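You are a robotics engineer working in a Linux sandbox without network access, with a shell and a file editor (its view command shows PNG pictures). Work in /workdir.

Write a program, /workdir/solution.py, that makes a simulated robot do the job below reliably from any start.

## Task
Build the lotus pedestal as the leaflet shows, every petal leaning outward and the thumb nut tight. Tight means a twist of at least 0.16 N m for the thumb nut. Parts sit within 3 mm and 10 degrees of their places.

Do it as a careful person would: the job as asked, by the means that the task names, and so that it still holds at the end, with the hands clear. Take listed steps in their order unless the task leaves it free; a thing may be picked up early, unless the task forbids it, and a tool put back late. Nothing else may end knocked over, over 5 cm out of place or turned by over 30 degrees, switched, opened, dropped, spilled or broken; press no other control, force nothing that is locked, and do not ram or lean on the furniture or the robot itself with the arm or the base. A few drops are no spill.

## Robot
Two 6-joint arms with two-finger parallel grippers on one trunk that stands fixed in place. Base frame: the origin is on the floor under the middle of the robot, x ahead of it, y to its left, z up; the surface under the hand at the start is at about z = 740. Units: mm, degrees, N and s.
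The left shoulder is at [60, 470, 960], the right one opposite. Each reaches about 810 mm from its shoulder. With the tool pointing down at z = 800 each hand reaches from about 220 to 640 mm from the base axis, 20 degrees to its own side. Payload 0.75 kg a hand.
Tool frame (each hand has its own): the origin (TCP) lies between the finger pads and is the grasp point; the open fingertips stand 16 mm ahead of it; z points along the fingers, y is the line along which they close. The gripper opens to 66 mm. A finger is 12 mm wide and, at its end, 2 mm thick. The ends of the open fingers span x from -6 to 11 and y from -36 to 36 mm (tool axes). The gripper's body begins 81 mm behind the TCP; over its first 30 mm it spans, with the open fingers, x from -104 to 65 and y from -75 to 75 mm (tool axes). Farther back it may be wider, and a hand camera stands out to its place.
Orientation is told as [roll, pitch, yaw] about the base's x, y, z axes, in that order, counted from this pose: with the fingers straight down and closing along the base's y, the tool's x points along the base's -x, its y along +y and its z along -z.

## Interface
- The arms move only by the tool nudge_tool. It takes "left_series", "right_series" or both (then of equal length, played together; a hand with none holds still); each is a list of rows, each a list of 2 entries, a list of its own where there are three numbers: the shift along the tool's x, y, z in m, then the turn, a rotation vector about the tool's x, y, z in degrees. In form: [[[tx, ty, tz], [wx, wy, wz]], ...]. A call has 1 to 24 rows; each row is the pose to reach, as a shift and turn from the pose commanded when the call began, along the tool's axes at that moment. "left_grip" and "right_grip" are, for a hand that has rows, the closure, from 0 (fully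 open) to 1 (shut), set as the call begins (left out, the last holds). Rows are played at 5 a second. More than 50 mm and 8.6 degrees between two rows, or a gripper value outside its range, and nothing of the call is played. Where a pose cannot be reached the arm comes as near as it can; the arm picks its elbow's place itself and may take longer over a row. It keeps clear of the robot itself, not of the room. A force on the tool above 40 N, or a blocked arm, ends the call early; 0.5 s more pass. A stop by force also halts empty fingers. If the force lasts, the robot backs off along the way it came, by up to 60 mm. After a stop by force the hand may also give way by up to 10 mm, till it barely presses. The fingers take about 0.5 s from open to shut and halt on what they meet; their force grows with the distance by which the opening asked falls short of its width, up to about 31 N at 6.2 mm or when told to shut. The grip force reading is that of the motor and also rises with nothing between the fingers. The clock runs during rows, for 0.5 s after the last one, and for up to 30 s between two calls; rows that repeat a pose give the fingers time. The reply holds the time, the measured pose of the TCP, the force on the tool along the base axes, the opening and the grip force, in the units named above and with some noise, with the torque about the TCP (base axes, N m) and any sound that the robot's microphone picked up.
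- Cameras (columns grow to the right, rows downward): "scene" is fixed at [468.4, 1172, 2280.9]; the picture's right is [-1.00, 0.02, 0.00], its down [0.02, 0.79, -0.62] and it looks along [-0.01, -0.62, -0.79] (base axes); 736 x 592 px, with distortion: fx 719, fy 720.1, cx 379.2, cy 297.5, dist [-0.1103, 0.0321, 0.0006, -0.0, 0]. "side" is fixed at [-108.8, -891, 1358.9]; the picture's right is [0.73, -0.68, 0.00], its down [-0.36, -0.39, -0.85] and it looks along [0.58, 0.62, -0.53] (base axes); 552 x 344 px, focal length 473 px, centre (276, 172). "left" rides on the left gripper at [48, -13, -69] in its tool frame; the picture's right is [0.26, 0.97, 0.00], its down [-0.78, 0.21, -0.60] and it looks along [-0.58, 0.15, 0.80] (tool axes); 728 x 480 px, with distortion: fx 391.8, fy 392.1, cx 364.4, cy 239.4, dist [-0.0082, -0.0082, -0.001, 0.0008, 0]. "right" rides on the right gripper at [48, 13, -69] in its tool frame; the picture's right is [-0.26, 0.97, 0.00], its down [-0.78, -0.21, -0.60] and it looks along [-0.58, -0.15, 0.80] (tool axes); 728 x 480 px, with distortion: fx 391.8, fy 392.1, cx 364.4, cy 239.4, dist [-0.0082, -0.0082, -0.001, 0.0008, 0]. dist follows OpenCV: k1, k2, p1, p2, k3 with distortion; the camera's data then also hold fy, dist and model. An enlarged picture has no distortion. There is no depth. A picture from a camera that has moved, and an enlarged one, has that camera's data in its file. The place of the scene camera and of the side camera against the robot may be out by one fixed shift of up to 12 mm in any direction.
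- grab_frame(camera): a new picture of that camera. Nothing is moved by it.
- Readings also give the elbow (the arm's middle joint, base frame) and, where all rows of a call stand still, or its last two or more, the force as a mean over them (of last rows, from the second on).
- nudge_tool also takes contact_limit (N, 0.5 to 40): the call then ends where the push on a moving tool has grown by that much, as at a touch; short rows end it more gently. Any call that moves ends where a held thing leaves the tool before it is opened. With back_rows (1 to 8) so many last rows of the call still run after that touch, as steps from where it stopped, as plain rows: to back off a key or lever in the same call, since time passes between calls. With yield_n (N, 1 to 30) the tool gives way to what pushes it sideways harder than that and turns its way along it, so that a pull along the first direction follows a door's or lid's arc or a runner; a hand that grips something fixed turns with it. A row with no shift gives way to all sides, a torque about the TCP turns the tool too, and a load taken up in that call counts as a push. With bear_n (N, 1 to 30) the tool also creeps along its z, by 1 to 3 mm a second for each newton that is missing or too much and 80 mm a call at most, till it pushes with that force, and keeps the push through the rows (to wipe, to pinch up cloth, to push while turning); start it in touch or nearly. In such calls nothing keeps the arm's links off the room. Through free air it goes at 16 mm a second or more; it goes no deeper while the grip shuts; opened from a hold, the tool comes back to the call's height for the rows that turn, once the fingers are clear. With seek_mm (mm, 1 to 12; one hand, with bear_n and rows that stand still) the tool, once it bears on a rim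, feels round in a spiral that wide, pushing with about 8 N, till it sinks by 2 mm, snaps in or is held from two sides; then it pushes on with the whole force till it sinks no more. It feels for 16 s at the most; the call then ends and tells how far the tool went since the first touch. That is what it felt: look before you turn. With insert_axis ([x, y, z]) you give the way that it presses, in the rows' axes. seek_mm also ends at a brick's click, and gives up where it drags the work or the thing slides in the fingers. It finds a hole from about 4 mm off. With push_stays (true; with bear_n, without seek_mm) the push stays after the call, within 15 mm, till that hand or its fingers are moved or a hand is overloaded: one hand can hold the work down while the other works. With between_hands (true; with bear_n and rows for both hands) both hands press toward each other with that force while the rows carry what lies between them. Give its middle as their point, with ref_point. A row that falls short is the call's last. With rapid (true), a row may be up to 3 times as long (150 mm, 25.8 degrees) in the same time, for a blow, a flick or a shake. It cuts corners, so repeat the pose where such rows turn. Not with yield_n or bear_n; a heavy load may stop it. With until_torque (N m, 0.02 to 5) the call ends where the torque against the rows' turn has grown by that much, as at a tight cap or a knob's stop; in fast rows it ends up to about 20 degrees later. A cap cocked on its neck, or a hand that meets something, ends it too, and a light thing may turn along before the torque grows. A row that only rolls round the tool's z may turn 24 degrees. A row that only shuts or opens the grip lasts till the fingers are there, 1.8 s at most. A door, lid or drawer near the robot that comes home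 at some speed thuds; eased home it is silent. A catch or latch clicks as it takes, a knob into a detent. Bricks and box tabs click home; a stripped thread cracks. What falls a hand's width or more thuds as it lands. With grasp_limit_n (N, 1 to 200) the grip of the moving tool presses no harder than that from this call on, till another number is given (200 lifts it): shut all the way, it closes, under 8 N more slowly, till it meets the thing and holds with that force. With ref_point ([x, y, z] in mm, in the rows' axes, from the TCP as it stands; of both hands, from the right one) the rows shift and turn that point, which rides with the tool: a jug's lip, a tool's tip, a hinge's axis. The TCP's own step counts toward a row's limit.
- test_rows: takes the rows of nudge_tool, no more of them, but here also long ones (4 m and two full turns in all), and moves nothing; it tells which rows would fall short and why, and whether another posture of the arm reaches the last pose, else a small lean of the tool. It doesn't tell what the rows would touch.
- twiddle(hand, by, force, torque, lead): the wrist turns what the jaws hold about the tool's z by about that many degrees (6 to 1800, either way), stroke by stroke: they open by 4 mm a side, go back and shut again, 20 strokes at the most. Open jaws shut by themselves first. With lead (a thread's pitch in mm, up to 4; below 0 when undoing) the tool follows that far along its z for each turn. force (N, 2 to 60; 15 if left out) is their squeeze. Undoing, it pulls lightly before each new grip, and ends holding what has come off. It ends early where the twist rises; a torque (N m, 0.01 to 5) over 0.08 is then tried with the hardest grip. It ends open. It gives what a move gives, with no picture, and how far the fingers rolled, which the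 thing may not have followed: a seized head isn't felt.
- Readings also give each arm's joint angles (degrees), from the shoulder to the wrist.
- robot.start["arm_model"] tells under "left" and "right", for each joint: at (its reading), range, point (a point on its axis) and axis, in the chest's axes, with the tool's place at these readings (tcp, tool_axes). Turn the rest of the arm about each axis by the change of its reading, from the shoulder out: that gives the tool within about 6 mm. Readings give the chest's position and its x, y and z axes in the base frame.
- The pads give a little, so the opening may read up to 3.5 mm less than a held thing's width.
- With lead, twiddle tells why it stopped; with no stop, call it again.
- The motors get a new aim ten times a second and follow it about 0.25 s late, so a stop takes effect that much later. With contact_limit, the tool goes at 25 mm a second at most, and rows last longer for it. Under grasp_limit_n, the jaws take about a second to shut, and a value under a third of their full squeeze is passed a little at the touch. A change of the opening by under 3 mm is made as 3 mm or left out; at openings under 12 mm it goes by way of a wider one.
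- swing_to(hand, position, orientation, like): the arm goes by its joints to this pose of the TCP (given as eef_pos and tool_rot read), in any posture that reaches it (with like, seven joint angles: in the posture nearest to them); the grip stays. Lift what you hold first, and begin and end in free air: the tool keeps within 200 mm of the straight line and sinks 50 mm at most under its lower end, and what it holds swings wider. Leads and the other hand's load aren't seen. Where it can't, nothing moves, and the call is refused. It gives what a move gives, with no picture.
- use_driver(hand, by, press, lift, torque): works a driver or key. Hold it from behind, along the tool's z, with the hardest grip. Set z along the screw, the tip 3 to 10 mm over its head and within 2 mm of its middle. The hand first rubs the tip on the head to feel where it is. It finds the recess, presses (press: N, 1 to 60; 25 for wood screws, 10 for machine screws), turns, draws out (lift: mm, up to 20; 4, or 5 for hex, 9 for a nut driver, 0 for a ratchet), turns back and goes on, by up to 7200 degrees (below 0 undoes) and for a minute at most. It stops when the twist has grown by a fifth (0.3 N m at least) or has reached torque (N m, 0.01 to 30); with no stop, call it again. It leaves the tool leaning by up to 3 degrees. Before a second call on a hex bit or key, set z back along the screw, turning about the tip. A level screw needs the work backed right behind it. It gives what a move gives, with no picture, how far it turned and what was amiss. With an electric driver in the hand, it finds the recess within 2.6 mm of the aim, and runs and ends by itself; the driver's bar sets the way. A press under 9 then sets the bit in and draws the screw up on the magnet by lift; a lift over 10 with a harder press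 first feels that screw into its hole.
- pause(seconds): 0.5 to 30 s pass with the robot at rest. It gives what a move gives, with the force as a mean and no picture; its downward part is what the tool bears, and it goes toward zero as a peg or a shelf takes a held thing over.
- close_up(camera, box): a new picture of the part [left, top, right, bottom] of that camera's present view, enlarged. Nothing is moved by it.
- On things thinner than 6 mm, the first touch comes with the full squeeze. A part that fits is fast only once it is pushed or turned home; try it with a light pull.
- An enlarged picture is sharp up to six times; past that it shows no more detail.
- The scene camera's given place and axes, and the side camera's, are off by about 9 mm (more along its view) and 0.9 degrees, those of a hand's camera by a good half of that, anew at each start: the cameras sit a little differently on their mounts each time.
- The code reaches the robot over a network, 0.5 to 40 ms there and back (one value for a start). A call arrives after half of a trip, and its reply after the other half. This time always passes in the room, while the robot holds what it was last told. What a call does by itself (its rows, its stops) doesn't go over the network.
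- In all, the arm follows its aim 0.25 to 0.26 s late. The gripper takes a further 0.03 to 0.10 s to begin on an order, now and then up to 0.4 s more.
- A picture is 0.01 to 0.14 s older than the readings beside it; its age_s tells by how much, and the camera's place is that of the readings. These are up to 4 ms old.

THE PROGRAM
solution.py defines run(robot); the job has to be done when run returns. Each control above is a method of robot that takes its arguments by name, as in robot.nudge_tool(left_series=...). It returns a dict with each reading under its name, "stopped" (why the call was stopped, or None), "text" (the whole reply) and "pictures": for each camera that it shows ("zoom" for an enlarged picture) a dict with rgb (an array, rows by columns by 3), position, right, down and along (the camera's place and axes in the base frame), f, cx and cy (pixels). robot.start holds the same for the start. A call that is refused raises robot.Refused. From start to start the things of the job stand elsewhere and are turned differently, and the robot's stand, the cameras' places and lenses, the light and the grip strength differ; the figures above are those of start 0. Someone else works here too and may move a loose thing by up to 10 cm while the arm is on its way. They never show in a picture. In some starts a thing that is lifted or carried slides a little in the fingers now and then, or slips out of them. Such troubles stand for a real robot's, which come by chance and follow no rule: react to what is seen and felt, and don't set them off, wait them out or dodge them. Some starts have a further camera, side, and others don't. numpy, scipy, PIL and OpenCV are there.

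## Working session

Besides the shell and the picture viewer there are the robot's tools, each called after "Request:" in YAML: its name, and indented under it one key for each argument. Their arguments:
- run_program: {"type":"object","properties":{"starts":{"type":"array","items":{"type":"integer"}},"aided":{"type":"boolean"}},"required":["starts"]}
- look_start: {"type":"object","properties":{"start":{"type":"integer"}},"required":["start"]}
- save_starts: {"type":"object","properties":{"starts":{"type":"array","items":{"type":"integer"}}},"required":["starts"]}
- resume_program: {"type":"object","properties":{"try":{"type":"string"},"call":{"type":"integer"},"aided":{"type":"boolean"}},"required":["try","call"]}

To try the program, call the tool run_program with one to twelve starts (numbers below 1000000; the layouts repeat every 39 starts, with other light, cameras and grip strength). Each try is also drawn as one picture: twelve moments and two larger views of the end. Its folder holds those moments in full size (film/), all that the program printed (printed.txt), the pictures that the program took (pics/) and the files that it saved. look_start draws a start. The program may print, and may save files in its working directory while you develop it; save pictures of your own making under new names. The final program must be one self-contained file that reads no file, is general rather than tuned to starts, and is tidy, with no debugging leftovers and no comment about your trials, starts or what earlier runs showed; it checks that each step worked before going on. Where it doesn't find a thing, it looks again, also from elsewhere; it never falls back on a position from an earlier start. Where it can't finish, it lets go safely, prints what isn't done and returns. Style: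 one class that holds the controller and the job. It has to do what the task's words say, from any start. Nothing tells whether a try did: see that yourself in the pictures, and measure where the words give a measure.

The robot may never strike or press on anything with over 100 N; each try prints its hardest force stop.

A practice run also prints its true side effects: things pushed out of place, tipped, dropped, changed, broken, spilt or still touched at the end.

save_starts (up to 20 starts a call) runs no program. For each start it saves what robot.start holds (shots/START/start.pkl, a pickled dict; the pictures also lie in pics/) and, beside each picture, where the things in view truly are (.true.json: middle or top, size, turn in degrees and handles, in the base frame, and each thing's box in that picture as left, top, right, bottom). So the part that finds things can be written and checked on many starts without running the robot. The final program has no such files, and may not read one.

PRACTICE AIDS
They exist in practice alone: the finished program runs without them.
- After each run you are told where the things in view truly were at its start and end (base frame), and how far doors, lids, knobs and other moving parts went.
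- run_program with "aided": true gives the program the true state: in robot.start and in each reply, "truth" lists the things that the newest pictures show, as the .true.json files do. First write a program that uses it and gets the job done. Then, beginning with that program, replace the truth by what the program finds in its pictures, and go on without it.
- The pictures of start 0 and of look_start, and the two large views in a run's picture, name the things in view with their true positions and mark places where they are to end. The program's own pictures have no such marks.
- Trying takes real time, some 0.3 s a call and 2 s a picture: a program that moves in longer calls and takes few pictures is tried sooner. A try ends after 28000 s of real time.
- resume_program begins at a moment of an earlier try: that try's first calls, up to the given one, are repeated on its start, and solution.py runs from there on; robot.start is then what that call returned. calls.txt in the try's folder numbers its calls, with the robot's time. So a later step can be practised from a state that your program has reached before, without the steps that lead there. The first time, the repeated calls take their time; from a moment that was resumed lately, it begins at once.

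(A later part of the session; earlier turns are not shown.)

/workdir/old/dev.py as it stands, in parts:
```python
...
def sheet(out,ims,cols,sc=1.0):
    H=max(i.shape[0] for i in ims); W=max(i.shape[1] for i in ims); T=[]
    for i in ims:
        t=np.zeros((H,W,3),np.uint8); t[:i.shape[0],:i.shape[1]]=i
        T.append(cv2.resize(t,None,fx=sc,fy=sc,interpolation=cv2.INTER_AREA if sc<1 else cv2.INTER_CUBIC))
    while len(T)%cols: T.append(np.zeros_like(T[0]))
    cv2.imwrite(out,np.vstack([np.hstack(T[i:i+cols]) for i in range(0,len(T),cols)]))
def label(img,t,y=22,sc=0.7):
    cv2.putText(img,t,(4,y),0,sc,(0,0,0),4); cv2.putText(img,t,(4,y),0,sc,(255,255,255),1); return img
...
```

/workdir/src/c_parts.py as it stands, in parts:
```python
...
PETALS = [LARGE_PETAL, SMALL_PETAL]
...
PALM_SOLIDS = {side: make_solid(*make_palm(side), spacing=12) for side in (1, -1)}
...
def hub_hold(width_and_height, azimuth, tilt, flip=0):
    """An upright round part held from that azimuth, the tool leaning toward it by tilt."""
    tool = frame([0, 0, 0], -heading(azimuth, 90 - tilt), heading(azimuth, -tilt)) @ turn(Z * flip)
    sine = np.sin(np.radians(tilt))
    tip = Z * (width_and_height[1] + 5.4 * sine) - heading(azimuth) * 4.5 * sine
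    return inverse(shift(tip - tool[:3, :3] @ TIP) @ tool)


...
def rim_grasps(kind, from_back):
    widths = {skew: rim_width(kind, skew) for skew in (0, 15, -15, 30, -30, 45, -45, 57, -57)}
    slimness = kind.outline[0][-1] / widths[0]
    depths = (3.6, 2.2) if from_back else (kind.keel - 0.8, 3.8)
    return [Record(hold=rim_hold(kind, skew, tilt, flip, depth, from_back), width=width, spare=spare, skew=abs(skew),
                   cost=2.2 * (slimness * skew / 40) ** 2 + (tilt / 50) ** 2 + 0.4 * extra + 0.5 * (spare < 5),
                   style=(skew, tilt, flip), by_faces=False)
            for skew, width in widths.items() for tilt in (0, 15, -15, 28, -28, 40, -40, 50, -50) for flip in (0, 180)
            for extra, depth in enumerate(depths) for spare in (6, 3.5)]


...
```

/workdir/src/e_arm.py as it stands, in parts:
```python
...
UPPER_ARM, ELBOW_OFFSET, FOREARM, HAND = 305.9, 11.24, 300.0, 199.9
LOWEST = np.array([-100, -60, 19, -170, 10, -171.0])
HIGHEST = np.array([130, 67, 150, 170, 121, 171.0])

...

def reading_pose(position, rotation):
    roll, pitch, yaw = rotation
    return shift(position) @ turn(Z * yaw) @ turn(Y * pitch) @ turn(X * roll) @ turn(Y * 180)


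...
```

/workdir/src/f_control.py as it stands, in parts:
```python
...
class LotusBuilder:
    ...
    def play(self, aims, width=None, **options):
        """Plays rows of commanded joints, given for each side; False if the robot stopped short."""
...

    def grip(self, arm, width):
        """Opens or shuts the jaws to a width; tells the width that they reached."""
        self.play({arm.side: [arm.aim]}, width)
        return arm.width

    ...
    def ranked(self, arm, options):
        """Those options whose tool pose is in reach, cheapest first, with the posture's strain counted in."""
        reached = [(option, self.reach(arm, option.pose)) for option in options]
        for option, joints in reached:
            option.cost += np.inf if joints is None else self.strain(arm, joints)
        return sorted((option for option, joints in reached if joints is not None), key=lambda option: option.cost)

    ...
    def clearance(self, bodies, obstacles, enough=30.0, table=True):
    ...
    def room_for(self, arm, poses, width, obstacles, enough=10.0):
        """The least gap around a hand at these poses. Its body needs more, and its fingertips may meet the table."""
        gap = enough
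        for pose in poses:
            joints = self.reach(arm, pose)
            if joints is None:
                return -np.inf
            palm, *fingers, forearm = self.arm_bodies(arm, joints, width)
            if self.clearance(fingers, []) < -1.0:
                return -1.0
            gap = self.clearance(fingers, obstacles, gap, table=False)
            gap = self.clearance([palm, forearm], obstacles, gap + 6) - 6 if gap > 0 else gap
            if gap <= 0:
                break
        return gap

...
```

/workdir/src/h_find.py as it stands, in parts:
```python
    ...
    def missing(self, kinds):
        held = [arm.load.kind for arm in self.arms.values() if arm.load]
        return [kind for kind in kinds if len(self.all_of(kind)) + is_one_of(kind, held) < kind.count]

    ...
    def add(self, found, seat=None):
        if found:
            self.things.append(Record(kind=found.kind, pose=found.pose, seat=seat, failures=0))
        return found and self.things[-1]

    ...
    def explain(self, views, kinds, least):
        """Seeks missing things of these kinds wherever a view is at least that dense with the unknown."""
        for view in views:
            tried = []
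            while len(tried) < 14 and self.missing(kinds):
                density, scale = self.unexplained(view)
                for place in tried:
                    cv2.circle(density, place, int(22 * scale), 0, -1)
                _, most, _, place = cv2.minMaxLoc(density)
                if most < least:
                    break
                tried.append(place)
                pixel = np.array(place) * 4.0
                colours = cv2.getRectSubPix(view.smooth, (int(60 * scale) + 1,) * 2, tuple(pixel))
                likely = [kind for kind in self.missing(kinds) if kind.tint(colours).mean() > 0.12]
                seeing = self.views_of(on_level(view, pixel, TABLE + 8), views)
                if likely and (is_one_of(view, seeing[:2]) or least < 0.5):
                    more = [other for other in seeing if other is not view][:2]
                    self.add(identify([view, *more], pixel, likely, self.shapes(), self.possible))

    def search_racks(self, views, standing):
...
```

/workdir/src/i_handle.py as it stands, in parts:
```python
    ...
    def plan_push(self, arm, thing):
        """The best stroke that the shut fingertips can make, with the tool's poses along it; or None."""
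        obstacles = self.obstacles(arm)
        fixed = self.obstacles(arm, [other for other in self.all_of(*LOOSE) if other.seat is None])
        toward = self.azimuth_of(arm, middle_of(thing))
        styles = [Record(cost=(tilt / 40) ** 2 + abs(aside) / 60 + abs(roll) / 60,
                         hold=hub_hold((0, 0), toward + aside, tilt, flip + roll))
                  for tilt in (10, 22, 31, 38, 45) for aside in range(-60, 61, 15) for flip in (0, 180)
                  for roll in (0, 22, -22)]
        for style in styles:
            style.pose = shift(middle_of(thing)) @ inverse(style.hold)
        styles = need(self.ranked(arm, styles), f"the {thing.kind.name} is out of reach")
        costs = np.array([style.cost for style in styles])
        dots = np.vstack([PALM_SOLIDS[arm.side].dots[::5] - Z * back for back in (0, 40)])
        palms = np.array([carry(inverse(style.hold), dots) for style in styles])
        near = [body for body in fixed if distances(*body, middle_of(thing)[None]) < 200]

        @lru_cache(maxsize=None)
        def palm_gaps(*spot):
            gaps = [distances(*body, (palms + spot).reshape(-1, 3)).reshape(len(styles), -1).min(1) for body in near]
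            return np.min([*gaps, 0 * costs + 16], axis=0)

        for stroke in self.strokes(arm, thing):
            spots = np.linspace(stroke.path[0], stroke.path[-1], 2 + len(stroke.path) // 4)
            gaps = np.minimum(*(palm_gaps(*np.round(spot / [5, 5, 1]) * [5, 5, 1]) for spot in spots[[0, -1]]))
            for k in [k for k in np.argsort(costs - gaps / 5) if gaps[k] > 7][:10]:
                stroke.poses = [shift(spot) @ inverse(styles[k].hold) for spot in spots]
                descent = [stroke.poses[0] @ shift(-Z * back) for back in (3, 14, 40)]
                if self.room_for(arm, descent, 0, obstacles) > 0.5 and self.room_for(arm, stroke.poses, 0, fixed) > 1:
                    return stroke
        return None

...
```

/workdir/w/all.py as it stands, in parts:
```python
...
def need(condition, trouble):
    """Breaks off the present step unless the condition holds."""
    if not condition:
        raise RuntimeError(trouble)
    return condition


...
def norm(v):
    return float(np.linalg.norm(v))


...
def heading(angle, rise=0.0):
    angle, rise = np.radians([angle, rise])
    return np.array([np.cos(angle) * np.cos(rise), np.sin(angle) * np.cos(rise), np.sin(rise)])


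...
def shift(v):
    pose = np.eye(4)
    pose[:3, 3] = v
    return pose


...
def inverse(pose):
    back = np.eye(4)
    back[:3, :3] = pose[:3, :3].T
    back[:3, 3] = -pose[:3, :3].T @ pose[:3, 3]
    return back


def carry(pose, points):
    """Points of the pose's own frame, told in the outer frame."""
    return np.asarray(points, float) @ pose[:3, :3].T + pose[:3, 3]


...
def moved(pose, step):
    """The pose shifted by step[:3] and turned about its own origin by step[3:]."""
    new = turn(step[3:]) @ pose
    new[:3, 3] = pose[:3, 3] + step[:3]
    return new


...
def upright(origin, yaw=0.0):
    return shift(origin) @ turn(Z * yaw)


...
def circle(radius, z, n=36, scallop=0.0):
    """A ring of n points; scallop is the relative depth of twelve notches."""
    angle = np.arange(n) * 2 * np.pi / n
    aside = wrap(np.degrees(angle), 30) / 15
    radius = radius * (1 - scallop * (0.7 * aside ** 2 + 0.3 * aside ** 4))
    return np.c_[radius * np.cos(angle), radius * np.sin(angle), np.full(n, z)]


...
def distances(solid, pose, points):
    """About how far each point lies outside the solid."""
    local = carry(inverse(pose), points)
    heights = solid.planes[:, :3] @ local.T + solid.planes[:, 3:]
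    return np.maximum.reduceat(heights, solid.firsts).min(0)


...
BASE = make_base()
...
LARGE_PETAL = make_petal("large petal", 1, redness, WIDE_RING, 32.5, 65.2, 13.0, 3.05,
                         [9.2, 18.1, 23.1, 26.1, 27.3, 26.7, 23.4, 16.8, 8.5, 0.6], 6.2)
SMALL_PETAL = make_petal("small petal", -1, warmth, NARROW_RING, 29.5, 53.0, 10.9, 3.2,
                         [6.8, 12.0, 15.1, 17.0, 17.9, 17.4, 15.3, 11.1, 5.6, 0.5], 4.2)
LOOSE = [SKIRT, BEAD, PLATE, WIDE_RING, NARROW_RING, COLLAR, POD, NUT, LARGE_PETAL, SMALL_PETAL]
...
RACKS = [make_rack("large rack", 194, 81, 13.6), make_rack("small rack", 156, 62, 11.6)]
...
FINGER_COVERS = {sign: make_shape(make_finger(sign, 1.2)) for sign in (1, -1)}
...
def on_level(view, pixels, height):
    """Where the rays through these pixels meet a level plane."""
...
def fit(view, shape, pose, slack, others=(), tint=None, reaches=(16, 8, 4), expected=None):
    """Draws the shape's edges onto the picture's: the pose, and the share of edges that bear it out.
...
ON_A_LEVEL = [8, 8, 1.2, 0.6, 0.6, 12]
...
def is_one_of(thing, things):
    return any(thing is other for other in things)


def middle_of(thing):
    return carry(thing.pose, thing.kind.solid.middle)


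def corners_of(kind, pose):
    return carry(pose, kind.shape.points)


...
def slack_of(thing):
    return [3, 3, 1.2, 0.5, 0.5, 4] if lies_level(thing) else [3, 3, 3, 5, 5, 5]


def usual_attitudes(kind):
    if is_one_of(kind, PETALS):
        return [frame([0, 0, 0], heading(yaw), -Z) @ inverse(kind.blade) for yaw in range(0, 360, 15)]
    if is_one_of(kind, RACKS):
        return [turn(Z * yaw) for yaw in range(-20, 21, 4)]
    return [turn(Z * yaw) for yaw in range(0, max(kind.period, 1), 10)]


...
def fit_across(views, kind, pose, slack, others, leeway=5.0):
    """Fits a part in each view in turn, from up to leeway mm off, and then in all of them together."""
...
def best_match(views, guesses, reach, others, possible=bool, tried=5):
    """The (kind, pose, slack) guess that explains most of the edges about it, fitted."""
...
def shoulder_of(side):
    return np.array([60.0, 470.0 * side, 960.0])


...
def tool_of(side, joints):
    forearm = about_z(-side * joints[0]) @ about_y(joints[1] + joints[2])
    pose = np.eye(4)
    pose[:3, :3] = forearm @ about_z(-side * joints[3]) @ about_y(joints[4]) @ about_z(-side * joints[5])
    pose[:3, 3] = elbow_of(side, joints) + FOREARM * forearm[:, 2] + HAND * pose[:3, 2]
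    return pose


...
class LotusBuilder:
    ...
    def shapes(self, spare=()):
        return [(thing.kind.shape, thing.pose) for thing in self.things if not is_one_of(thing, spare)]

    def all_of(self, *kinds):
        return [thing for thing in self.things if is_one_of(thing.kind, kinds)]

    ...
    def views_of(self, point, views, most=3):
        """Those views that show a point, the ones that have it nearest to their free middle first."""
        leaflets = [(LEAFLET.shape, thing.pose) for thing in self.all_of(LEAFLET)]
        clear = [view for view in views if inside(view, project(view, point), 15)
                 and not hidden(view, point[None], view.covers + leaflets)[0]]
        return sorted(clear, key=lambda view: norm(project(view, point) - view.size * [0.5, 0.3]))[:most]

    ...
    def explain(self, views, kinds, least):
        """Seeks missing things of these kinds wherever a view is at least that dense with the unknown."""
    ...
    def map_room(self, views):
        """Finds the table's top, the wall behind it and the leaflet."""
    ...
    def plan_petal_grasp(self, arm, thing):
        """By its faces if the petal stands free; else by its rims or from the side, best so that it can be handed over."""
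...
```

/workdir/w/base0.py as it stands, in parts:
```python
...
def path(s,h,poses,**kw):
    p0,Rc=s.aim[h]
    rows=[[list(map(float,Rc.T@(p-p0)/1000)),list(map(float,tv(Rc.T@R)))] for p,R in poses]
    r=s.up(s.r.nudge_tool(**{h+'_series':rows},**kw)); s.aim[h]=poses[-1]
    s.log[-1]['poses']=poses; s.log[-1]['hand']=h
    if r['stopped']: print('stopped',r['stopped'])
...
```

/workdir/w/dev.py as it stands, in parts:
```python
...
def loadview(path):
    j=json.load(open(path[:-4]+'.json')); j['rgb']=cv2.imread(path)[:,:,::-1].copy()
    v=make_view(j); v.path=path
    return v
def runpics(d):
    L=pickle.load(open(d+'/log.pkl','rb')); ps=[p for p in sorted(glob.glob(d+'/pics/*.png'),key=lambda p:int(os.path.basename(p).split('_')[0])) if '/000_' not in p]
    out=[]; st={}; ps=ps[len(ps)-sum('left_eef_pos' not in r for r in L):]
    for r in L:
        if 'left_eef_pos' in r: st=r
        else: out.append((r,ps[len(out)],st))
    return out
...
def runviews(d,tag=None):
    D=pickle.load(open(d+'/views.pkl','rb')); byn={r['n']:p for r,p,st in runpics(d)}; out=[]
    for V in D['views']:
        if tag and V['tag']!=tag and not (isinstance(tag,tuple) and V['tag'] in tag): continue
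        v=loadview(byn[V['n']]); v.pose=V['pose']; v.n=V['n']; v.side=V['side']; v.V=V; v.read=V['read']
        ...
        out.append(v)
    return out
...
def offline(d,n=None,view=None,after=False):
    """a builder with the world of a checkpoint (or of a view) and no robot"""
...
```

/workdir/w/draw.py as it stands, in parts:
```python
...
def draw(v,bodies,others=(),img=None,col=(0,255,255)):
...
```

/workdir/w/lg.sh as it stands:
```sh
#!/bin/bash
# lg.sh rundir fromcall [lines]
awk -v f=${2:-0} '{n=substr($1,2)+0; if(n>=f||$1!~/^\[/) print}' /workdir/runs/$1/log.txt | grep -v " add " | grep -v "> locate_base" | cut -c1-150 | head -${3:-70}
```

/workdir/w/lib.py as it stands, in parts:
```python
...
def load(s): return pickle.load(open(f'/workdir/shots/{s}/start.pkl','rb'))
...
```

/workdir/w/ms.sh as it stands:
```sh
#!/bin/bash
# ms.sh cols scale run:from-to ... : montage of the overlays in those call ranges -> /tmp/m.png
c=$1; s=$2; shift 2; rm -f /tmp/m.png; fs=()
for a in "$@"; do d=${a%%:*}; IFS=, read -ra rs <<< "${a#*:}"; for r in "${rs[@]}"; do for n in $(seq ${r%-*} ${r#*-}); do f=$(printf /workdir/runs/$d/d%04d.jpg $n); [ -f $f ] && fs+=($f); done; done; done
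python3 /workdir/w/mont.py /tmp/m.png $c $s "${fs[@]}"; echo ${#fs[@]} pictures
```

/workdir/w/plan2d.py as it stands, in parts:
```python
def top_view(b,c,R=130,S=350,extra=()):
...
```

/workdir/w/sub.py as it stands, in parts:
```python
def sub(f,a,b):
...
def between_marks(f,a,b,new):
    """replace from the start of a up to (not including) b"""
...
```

View /tmp/m.png

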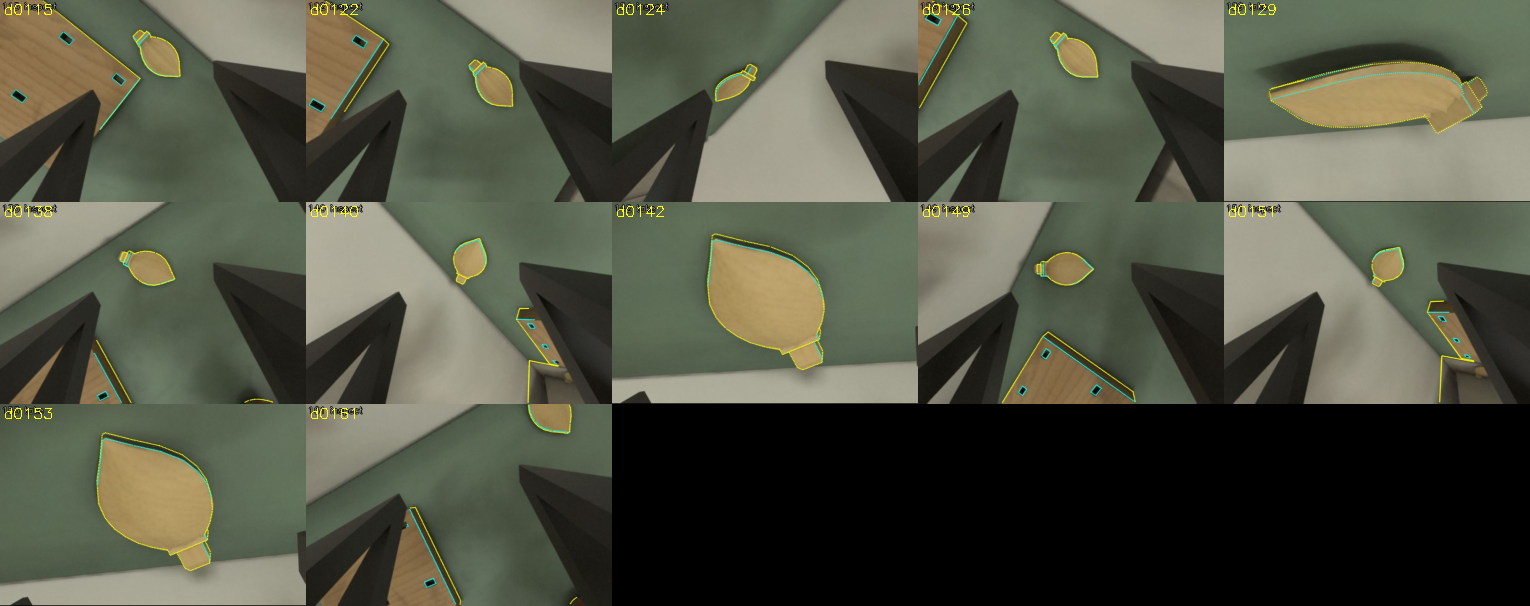

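```bash
cd /workdir; grep -n "def runviews" -A14 w/dev.py | cut -c1-220; cat > /tmp/a.py <<'E'
exec(open('/workdir/w/dev.py').read())
import re
for d in sorted(glob.glob('/workdir/runs/025_start*')):
    D=pickle.load(open(d+'/views.pkl','rb')); P={r['n']:p for r,p,_ in runpics(d)}; log=open(d+'/log.txt').read().split('\n'); L={e['n']:e for e in pickle.load(open(d+'/log.pkl','rb'))}
    for V in D['views']:
        if V['tag']!='take': continue
        i=max(k for k,l in enumerate(log) if '> take' in l and int(l[1:].split()[0])<V['n'])
        g=[l for l in log[i:i+8] if 'grip ' in l]
        if not g or int(g[0][1:].split()[0])<V['n']: continue
        side=V['side']; T=V['tools'][side]; things=V['world']['things'] ; tb=V['before']['things']
        name,pose,_=min([t for t in tb if 'petal' in t[0] and 'ring' not in t[0] and 'skirt' not in t[0]],key=lambda t:norm(t[1][:3,3]-carry(T,Z*50)))
        kind=LARGE_PETAL if name[0]=='l' else SMALL_PETAL
        v=loadview(P[V['n']]); v.pose=V['pose']; v.covers=[(FINGER_COVERS[s],T@shift(Y*s*33)) for s in(1,-1)]; v.error=1.2
        f0=fit_across([v],kind,pose,slack_of(Record(kind=kind,pose=pose)),[])
        f=fit(v,kind.shape,f0.pose,[20,20,20,5,5,10],[],kind.tint,(12,8,4,4))
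        m=carry(f.pose,kind.solid.middle); m0=carry(f0.pose,kind.solid.middle); z0=740+(6.4 if name[0]=='l' else 5.0)
        gn=int(g[0][1:].split()[0]); e=L[gn-1]; tool=tool_of(side,e['read'][side]+D['cal'][side][0]); low=min(carry(tool,[[x,y,16] for x in(-1.5,9.3) for y in (-20,20)])[:,2])
        print(d[-2:].strip('t'),V['n'],name[0],re.search(r'style=\S+',log[i])[0][6:],'r',round(norm((m-shoulder_of(side))[:2])),'free dz %.1f used dz %.1f sup %.2f'%(m[2]-z0,m0[2]-z0,f.support),'tip z %.1f'%(low-740),'w',g[0].split()[-1])
E
python3 /tmp/a.py
```

```text
50:def runviews(d,tag=None):
51-    D=pickle.load(open(d+'/views.pkl','rb')); byn={r['n']:p for r,p,st in runpics(d)}; out=[]
52-    for V in D['views']:
53-        if tag and V['tag']!=tag and not (isinstance(tag,tuple) and V['tag'] in tag): continue
54-        v=loadview(byn[V['n']]); v.pose=V['pose']; v.n=V['n']; v.side=V['side']; v.V=V; v.read=V['read']
55-        v.covers=[(FINGER_COVERS[sg],V['tools'][s]@shift(Y*sg*V['widths'][s]/2)) for s in (v.side,-v.side) for sg in (1,-1)]+[(PALM_COVERS[-v.side],V['tools'][-v.side])]
56-        out.append(v)
57-    return out
58-def ortho(views,z=740,x=(150,850),y=(-800,800),res=1.0):
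59-    xs=np.arange(x[1],x[0],-res); ys=np.arange(y[1],y[0],-res); G=np.dstack([*np.meshgrid(xs,ys,indexing='ij'),np.full((len(xs),len(ys)),z)])
60-    out=np.zeros(G.shape,np.uint8); best=np.full(G.shape[:2],-1.0)
61-    for v in views:
62-        p=project(v,G); m=np.full(v.size[::-1],255,np.uint8)
63-        for s,P in v.covers[:2]: cv2.fillConvexPoly(m,cv2.convexHull(np.clip(project(v,carry(P,s.points)),-5000,5000).astype(np.int32)),0)
64-        ok=cv2.remap(m,p.astype(np.float32),None,0)>0; d=v.pose[:3,3]-G; q=d[...,2]/np.linalg.norm(d,axis=2)*ok
12 97 s (-30,0,180) r 437 free dz 0.7 used dz -0.1 sup 0.88 tip z 0.4 w 36.90
12 114 l (45,15,0) r 603 free dz -1.9 used dz -0.1 sup 0.88 tip z 0.8 w 54.00
12 149 s (45,28,0) r 632 free dz 0.6 used dz -0.1 sup 0.83 tip z 0.8 w 5.70
12 160 s (0,28,0) r 623 free dz 2.2 used dz 2.3 sup 0.87 tip z 2.3 w 33.90
15 77 s (45,28,0) r 472 free dz -1.0 used dz -0.5 sup 0.80 tip z 0.6 w 37.40
15 94 l (45,-28,180) r 644 free dz -0.1 used dz 0.5 sup 0.86 tip z 2.2 w 54.30
15 144 s (30,-15,180) r 584 free dz 0.6 used dz -0.0 sup 0.86 tip z 1.6 w 37.30
16 99 l (30,-28,180) r 652 free dz 1.5 used dz 0.8 sup 0.87 tip z 3.3 w 53.70
16 129 s (-15,-28,180) r 638 free dz 2.6 used dz 1.1 sup 0.87 tip z 2.0 w 34.00
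17 86 s (45,50,0) r 666 free dz 8.2 used dz 7.8 sup 0.81 tip z 8.2 w 0.00
17 102 s (15,-15,0) r 535 free dz 0.2 used dz -0.3 sup 0.80 tip z 0.8 w 34.30
17 129 s (45,50,180) r 694 free dz -1.1 used dz -0.8 sup 0.70 tip z 0.2 w 3.90
17 142 s (15,28,180) r 686 free dz 0.7 used dz 0.5 sup 0.74 tip z 0.7 w 4.40
17 153 s (15,28,180) r 689 free dz 0.3 used dz 0.1 sup 0.74 tip z 0.3 w 0.00
17 201 l (-30,28,180) r 664 free dz -4.8 used dz -1.4 sup 0.74 tip z -0.6 w 53.60
18 86 l (30,28,0) r 625 free dz 0.2 used dz 0.4 sup 0.82 tip z 1.9 w 53.60
18 107 s (15,-50,0) r 702 free dz -1.0 used dz -0.8 sup 0.78 tip z -0.3 w 34.20
19 104 l (57,15,0) r 617 free dz 16.4 used dz 16.7 sup 0.84 tip z 14.9 w 55.40
19 132 s (15,-40,180) r 421 free dz 1.3 used dz 0.2 sup 0.84 tip z 1.9 w 34.20
2 90 l (15,15,0) r 581 free dz -1.2 used dz -0.1 sup 0.90 tip z 6.1 w 21.30
2 102 l (15,15,0) r 575 free dz -1.0 used dz -0.8 sup 0.88 tip z 3.5 w 52.80
2 128 s (15,-40,0) r 602 free dz 0.4 used dz 0.2 sup 0.57 tip z 0.9 w 35.10
2 145 s (15,40,0) r 535 free dz 13.3 used dz 13.1 sup 0.82 tip z 13.6 w 34.10
6 111 s (45,40,180) r 705 free dz -0.3 used dz -0.3 sup 0.56 tip z -0.3 w 3.50
6 142 s (45,40,180) r 713 free dz -1.4 used dz -0.4 sup 0.56 tip z 0.6 w 5.50
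6 163 s (-30,28,0) r 674 free dz 2.4 used dz 1.9 sup 0.85 tip z 1.4 w 37.10
7 94 s (-15,28,0) r 610 free dz -4.1 used dz -1.8 sup 0.85 tip z -1.7 w 34.80
7 127 s (-30,-15,0) r 255 free dz -1.8 used dz -2.2 sup 0.80 tip z -0.9 w 0.00
7 143 s (0,-15,180) r 268 free dz -2.7 used dz -2.1 sup 0.81 tip z -0.6 w 33.90
7 159 l (45,-40,0) r 605 free dz 4.2 used dz 3.2 sup 0.78 tip z 6.4 w 54.10
9 101 l (30,40,180) r 665 free dz -2.9 used dz -1.8 sup 0.76 tip z -0.2 w 53.90
9 143 s (-15,28,0) r 662 free dz 1.3 used dz 0.1 sup 0.81 tip z 1.9 w 34.20
```

```bash
cd /workdir; rm -f /tmp/m.png; bash w/ms.sh 4 0.5 025_start17:82-98 025_start9:114-118 025_start7:125-139; grep -n "add " runs/025_start9/log.txt | grep small | cut -c1-110; bash w/lg.sh 025_start9 114 14 | cut -c1-150
```

```text
12 pictures
10:[75 142s] add small petal@[395.8 -501.0 746.7] -> small petal@[395.8 -501.0 746.7]
17:[75 142s] add small rack@[617.1 320.7 739.4] -> small rack@[617.1 320.7 739.4]
21:[75 142s] add small petal@[666.4 249.1 747.0] -> small petal@[666.4 249.1 747.0]
47:[75 142s] add small petal@[740.0 -318.1 747.1] -> small petal@[740.0 -318.1 747.1]
49:[75 142s] add small petal@[566.4 -543.0 746.8] -> small petal@[566.4 -543.0 746.8]
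50:[75 142s] add small petal@[708.5 -418.3 746.3] -> small petal@[708.5 -418.3 746.3]
51:[75 142s] add small petal@[682.3 -480.3 746.4] -> small petal@[682.3 -480.3 746.4]
265:[130 358s]   add small petal@[726.8 -398.3 746.7] -> small petal@[726.8 -398.3 746.7]
271:[132 384s]   add small petal@[675.5 -357.6 749.8] -> small petal@[675.5 -357.6 749.8]
282:[139 400s]   add small petal@[735.3 -395.4 746.6] -> small petal@[735.3 -395.4 746.6]
292:[141 406s]   add small petal@[722.8 -536.9 757.9] -> small petal@[722.8 -536.9 757.9]
302:[157 440s]  add small petal@[484.0 -607.0 747.7] -> small petal@[484.0 -607.0 747.7]
[114 245s]  plan_petal_grasp left -> None
[114 245s]  plan_push left -> None
[114 245s]  !! fetch RuntimeError('the small petal can be neither gripped nor pushed free')
[114 245s] > fetch left small petal@[666.4 249.1 747.0]
[114 245s]  > inspect left small petal@[666.4 249.1 747.0]
[118 302s]   identify_afresh small petal@[666.4 249.1 747.0] -> small petal@[666.4 249.1 747.0] cpu 176
[118 302s]   !! inspect RuntimeError("the small petal isn't where it was")
[118 302s] > fetch left small petal@[740.0 -318.1 747.1]
[118 302s]  > inspect left small petal@[740.0 -318.1 747.1]
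[118 302s]   !! inspect RuntimeError("can't get a look at the small petal")
[118 302s] > fetch left small petal@[740.0 -318.1 747.1]
[118 302s]  > inspect left small petal@[740.0 -318.1 747.1]
[118 302s]   !! inspect RuntimeError("can't get a look at the small petal")
[118 302s] > fetch left small petal@[740.0 -318.1 747.1]
```

View /tmp/m.png

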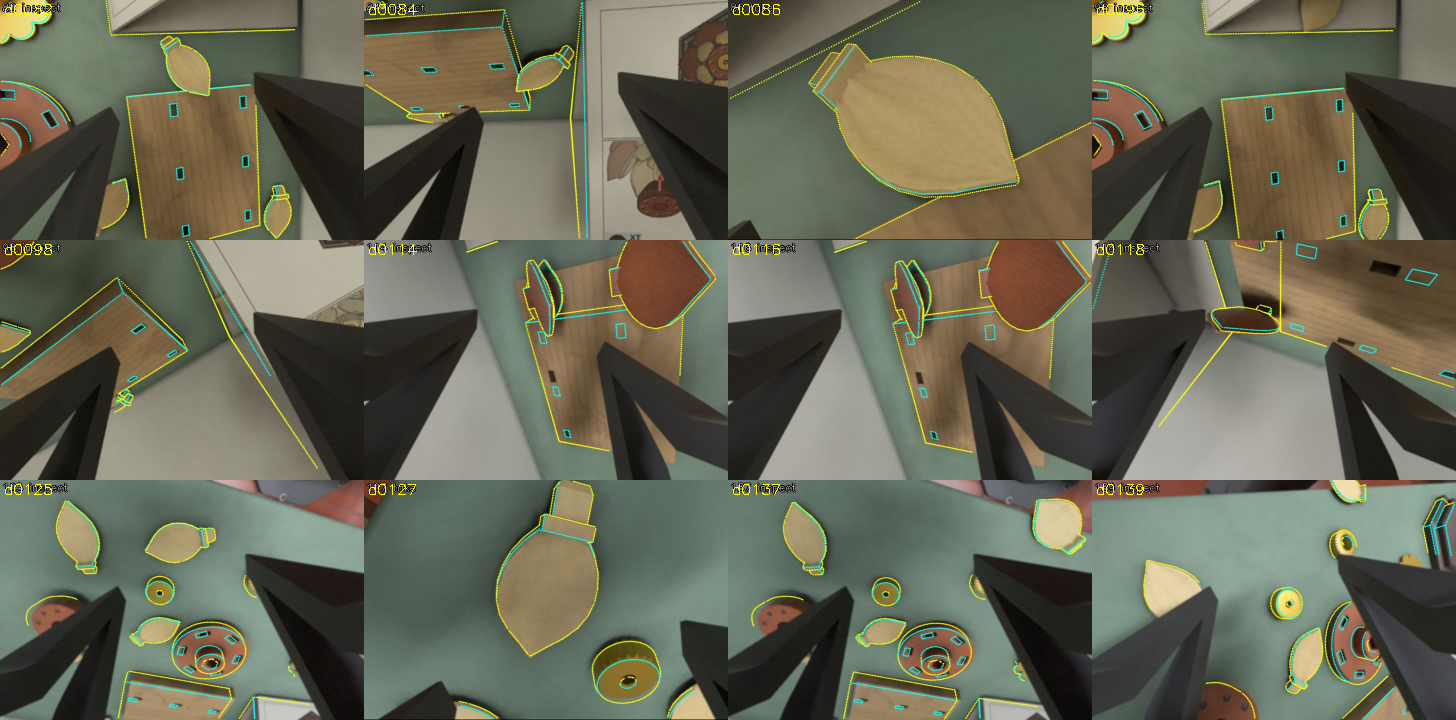

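```bash
cd /workdir; grep -h "add.*rack" runs/025_start*/log.txt runs/024_start*/log.txt | sed 's/.*-> //' | tr '\n' ' '; echo; cat > /tmp/a.py <<'E'
exec(open('/workdir/w/dev.py').read())
V=runviews('/workdir/runs/025_start9','survey')
b=offline('025_start9',view=V[-1].n); b.things=b.all_of(BASE); b.map_room(V)
_id=identify
def identify(views,pixel,kinds,*a,**k):
    r=_id(views,pixel,kinds,*a,**k)
    if any(is_one_of(x,RACKS) for x in kinds): print(views[0].n,on_level(views[0],pixel,750).round(),[x.name[:7] for x in kinds],r and (r.kind.name,r.pose[:3,3].round(),round(r.support,2),round(r.share,2),round(r.length)))
    return r
b.explain(V,[*RACKS,*LOOSE],0.995)
for k in RACKS:
    for v in b.views_of(np.array([618,302,757.]),V):
        f=best_match([v],[(k,upright([618,302,740],y),ON_A_LEVEL) for y in range(-20,21,4)],60,b.shapes(b.all_of(*RACKS,*LOOSE))); print(k.name,v.n,f.pose[:3,3].round(),round(f.support,2),round(f.share,2),round(f.length))
E
python3 /tmp/a.py
```

```text
small rack@[570.4 -331.8 740.0] large rack@[555.6 363.9 740.1] small rack@[554.4 -426.2 740.2] large rack@[564.5 253.8 740.6] small rack@[616.7 -281.7 739.7] large rack@[614.6 410.8 741.0] small rack@[663.4 -273.4 740.0] large rack@[659.3 409.8 739.3] small rack@[566.3 -286.9 740.6] large rack@[575.2 399.0 740.6] small rack@[612.9 -282.8 740.6] large rack@[631.2 415.0 740.3] large rack@[625.0 417.7 740.0] small rack@[551.7 -434.6 741.1] large rack@[563.9 253.4 740.6] small rack@[664.6 -333.3 739.3] large rack@[662.9 358.0 738.9] small rack@[564.4 -333.2 737.7] large rack@[547.4 352.1 741.5] large rack@[614.8 -389.1 740.5] small rack@[617.1 320.7 739.4] large rack@[613.5 -405.3 740.6] small rack@[642.6 -387.3 738.6] large rack@[616.2 306.6 739.2] small rack@[566.5 -332.0 741.7] large rack@[560.7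 357.9 740.5] small rack@[570.1 -332.5 740.5] large rack@[556.5 363.1 740.0] small rack@[554.1 -425.8 740.4] large rack@[564.3 254.1 740.9] large rack@[558.4 385.7 739.8] small rack@[551.9 -436.0 741.2] large rack@[564.8 254.3 740.5] small rack@[546.4 -444.3 739.9] large rack@[501.1 255.1 739.4] small rack@[555.1 -285.4 740.2] large rack@[560.0 401.7 739.4] small rack@[678.8 -262.1 738.7] large rack@[641.4 394.2 741.2] small rack@[664.6 -333.7 738.4] large rack@[660.7 357.5 737.8] small rack@[562.1 -330.1 738.1] large rack@[544.7 354.2 744.3] small rack@[613.2 -390.7 742.4] large rack@[627.8 299.7 739.6] large rack@[617.3 250.4 739.3] large rack@[618.0 303.2 739.4] large rack@[518.1 310.5 739.3] 
45 [ 652. -335.  750.] ['large r', 'small r', 'petal s', 'flower ', 'wide pe', 'narrow ', 'stamen ', 'seed po', 'thumb n', 'large p', 'small p'] ('large rack', array([ 615., -389.,  741.]), 0.6, np.float64(0.99), 435)
45 [ 451. -197.  750.] ['small r', 'ribbed ', 'flower ', 'narrow ', 'stamen ', 'thumb n', 'small p'] ('flower plate', array([ 442., -203.,  740.]), 0.87, np.float64(0.87), 660)
45 [ 428. -310.  750.] ['small r', 'petal s', 'wide pe', 'narrow ', 'stamen ', 'seed po', 'thumb n', 'large p', 'small p'] ('wide petal ring', array([ 445., -339.,  741.]), 0.89, np.float64(0.91), 399)
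47 [ 484. -444.  750.] ['small r', 'petal s', 'ribbed ', 'narrow ', 'stamen ', 'seed po', 'thumb n', 'large p', 'small p'] ('seed pod', array([ 486., -451.,  741.]), 0.86, np.float64(1.0), 264)
50 [ 367. -502.  750.] ['small r', 'petal s', 'ribbed ', 'narrow ', 'stamen ', 'thumb n', 'large p', 'small p'] ('small petal', array([ 396., -501.,  747.]), 0.95, np.float64(0.79), 300)
62 [656. 361. 750.] ['small r', 'petal s', 'narrow ', 'stamen ', 'thumb n', 'large p', 'small p'] None
62 [656. 341. 750.] ['small r', 'petal s', 'narrow ', 'stamen ', 'thumb n', 'large p', 'small p'] ('large petal', array([718., 347., 748.]), 0.7, np.float64(0.87), 231)
62 [655. 285. 750.] ['small r', 'petal s', 'narrow ', 'stamen ', 'thumb n', 'large p', 'small p'] ('large petal', array([710., 317., 748.]), 0.61, np.float64(0.46), 207)
62 [651. 266. 750.] ['small r', 'petal s', 'narrow ', 'stamen ', 'thumb n', 'large p', 'small p'] None
62 [652. 243. 750.] ['small r', 'petal s', 'ribbed ', 'narrow ', 'stamen ', 'thumb n', 'large p', 'small p'] ('large petal', array([669., 220., 752.]), 0.67, np.float64(0.7), 306)
62 [646. 323. 750.] ['small r', 'petal s', 'narrow ', 'stamen ', 'thumb n', 'large p', 'small p'] None
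62 [643. 305. 750.] ['small r', 'petal s', 'narrow ', 'stamen ', 'thumb n', 'large p', 'small p'] ('small rack', array([617., 321., 739.]), 0.7, np.float64(1.0), 801)
large rack 71 [615. 303. 739.] 0.89 0.82 990
large rack 62 [618. 303. 740.] 0.87 0.65 903
large rack 73 [616. 301. 740.] 0.92 1.0 948
small rack 71 [615. 321. 740.] 0.74 0.88 960
small rack 62 [618. 284. 740.] 0.56 0.69 810
small rack 73 [616. 319. 740.] 0.75 1.0 825
```

```bash
cd /workdir; cat > /tmp/ed.py <<'E'
exec(open('/workdir/w/sub.py').read())
sub('src/h_find.py','''                    self.add(identify([view, *more], pixel, likely, self.shapes(), self.possible))
''','''                    found = identify([view, *more], pixel, likely, self.shapes(), self.possible)
                    self.add(self.best_rack(views, found) if found and is_one_of(found.kind, RACKS) else found)

    def best_rack(self, views, found):
        """Either rack fits three edges of the other, so both are tried there, from each view."""
        seeing = self.views_of(middle_of(found), views)
        guesses = [(kind, shift(found.pose[:3, 3]) @ attitude, ON_A_LEVEL)
                   for kind in self.missing(RACKS) for attitude in usual_attitudes(kind)]
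        fits = [best_match(seeing[k:] + seeing[:k], guesses, 60, self.shapes(), self.possible) for k in range(len(seeing))]
        return max([found] + [match for match in fits if match and match.share > 0.4], key=lambda match: match.support)
''')
sub('src/e_arm.py','[130, 67, 150','[130, 69.4, 150')
sub('src/e_arm.py','def reading_pose','''def stretch_left(side, wrists, lowest):
    """How much farther out low places of the wrist could lie, with the shoulder's joint at its lowest."""
    wrists = wrists - shoulder_of(side)
    elbow = UPPER_ARM * heading(lowest + ELBOW_OFFSET)
    return FOREARM - np.hypot(np.hypot(wrists[:, 0], wrists[:, 1]) - elbow[1], wrists[:, 2] - elbow[0])


def reading_pose''')
between_marks('src/i_handle.py','        styles = [Record(cost=(tilt / 40)','        for stroke in self.strokes','''        styles = [Record(cost=(tilt / 40) ** 2 + abs(aside) / 60 + abs(roll) / 60,
                         hold=hub_hold((0, 0), toward + aside, tilt, flip + roll))
                  for tilt in (10, 22, 31, 37, 42, 45, 48) for flip in (0, 180) for roll in (0, 20, -20)
                  for aside in range(-60, 61, 15 if tilt < 40 else 12)]
        for style in styles:
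            style.pose = shift(middle_of(thing) + 30 * heading(toward)) @ inverse(style.hold)
        styles = need(self.ranked(arm, styles), f"the {thing.kind.name} is out of reach")
        costs = np.array([style.cost for style in styles])
        dots = np.vstack([-Z * HAND] + [PALM_SOLIDS[arm.side].dots[::5] - Z * back for back in (0, 40)])
        palms = np.array([carry(inverse(style.hold), dots) for style in styles])
        near = [body for body in fixed if distances(*body, middle_of(thing)[None]) < 200]

        @lru_cache(maxsize=None)
        def palm_gaps(*spot):
            gaps = [distances(*body, (palms + spot).reshape(-1, 3)).reshape(len(styles), -1).min(1) for body in near]
            stretch = stretch_left(arm.side, palms[:, 0] + spot, HIGHEST[1] + arm.offsets[1])
            return np.min([*gaps, np.minimum(stretch + 6, 16)], axis=0)

''')
sub('src/i_handle.py','if gaps[k] > 7][:10]','if gaps[k] > 5][:10]')
sub('src/f_control.py','''            gap = self.clearance([palm, forearm], obstacles, gap + 6) - 6 if gap > 0 else gap''','''            gap = self.clearance([palm, forearm], obstacles, gap + 4) - 4 if gap > 0 else gap''')
sub('src/c_parts.py','for tilt in (0, 15, -15, 28, -28, 40, -40, 50, -50) for flip in (0, 180)\n','for flip in (0, 180)\n            for tilt in (0, 15, -15, 27, -27, 36, -36, 43, -43, 48, -48)\n')
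sub('src/f_control.py','''    def grip(self, arm, width):
        """Opens or shuts the jaws to a width; tells the width that they reached."""
        self.play({arm.side: [arm.aim]}, width)''','''    def grip(self, arm, width, force=200):
        """Opens or shuts the jaws to a width, with no more than that force; tells the width that they reached."""
        self.play({arm.side: [arm.aim]}, width, grasp_limit_n=force)''')
E
python3 /tmp/ed.py; cat > /tmp/e7.py <<'E'
exec(open('/workdir/w/dev.py').read()); exec(open('/workdir/w/plan2d.py').read())
ims=[]
for r,n,c in (('025_start6',73,(752,313)),('025_start6',85,(755,290)),('025_start6',107,(758,-383)),('025_start6',173,(762,-295)),('025_start17',80,(655,-173)),('025_start17',80,(760,-350)),('025_start17',80,(752,451)),('024_start5',None,(780,369)),('024_start5',None,(770,-402)),('024_start0',None,(717,190)),('024_start0',None,(727,291)),('024_start7',None,(651,-361))):
    if n is None: n=min(pickle.load(open(f'/workdir/runs/{r}/views.pkl','rb'))['checks'])
    b=offline(r,n); t=min(b.all_of(*PETALS),key=lambda t:norm(middle_of(t)[:2]-c)); arm=b.arms[1 if c[1]>0 else -1]
    b.things=[o for o in b.things if o is t or not is_one_of(o.kind,LOOSE) or o.pose[0,3]>t.pose[0,3]-40 and is_one_of(o.kind,PETALS)]
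    extra=[]; P0=t.pose; g=b.plan_petal_grasp(arm,t); txt=f'{g and g.style}'
    for k in range(5):
        if g and g.skew<=30: break
        t0=time.time(); st=b.plan_push(arm,t); dt=time.time()-t0; t.failures+=1
        if st is None: txt+=' none'; continue
        m=shift(middle_of(t)); t.pose=moved(m,st.change)@inverse(m)@t.pose
        h=cv2.convexHull(corners_of(t.kind,t.pose)[:,:2].astype(np.float32))[:,0]; col=[(255,0,0),(0,0,255),(0,255,255),(255,0,255),(0,0,0)][k]; extra+=[(st.path,col),(np.r_[h,h[:1]],col),(circle(6,0,9)+st.path[0],col)]
        g=b.plan_petal_grasp(arm,t); txt+=f' | {dt:.1f}s w{st.worth:.0f} {g and g.style}'
    t.pose=P0; print(r,n,txt)
    ims.append(label(top_view(b,c,extra=extra),f'{r[9:]}:{n}',sc=.5))
sheet('/tmp/m.png',ims,4)
E
rm -f /tmp/m.png; python3 /tmp/e7.py
```

```text
025_start6 73 None | 1.1s w17 (-30, 43, 180)
025_start6 85 None | 0.7s w17 (-30, 36, 0)
025_start6 107 (45, 36, 180) | 1.1s w7 (15, 36, 180)
025_start6 173 None | 2.6s w10 None | 2.2s w3 None none none none
025_start17 80 (45, 36, 0) | 1.7s w14 None | 0.9s w8 (0, 27, 180)
025_start17 80 None | 0.9s w23 (15, 43, 180)
025_start17 80 None | 0.8s w18 (-15, 36, 0)
024_start5 73 None | 0.7s w5 (0, 15, 0)
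024_start5 73 (45, -43, 0) | 0.6s w32 (0, -27, 0)
024_start0 73 (-45, -43, 0) | 1.4s w13 (-15, -36, 180)
024_start0 73 (30, 0, 0)
024_start7 71 None | 1.1s w27 None none none | 0.7s w-0 None | 0.5s w-0 None
```

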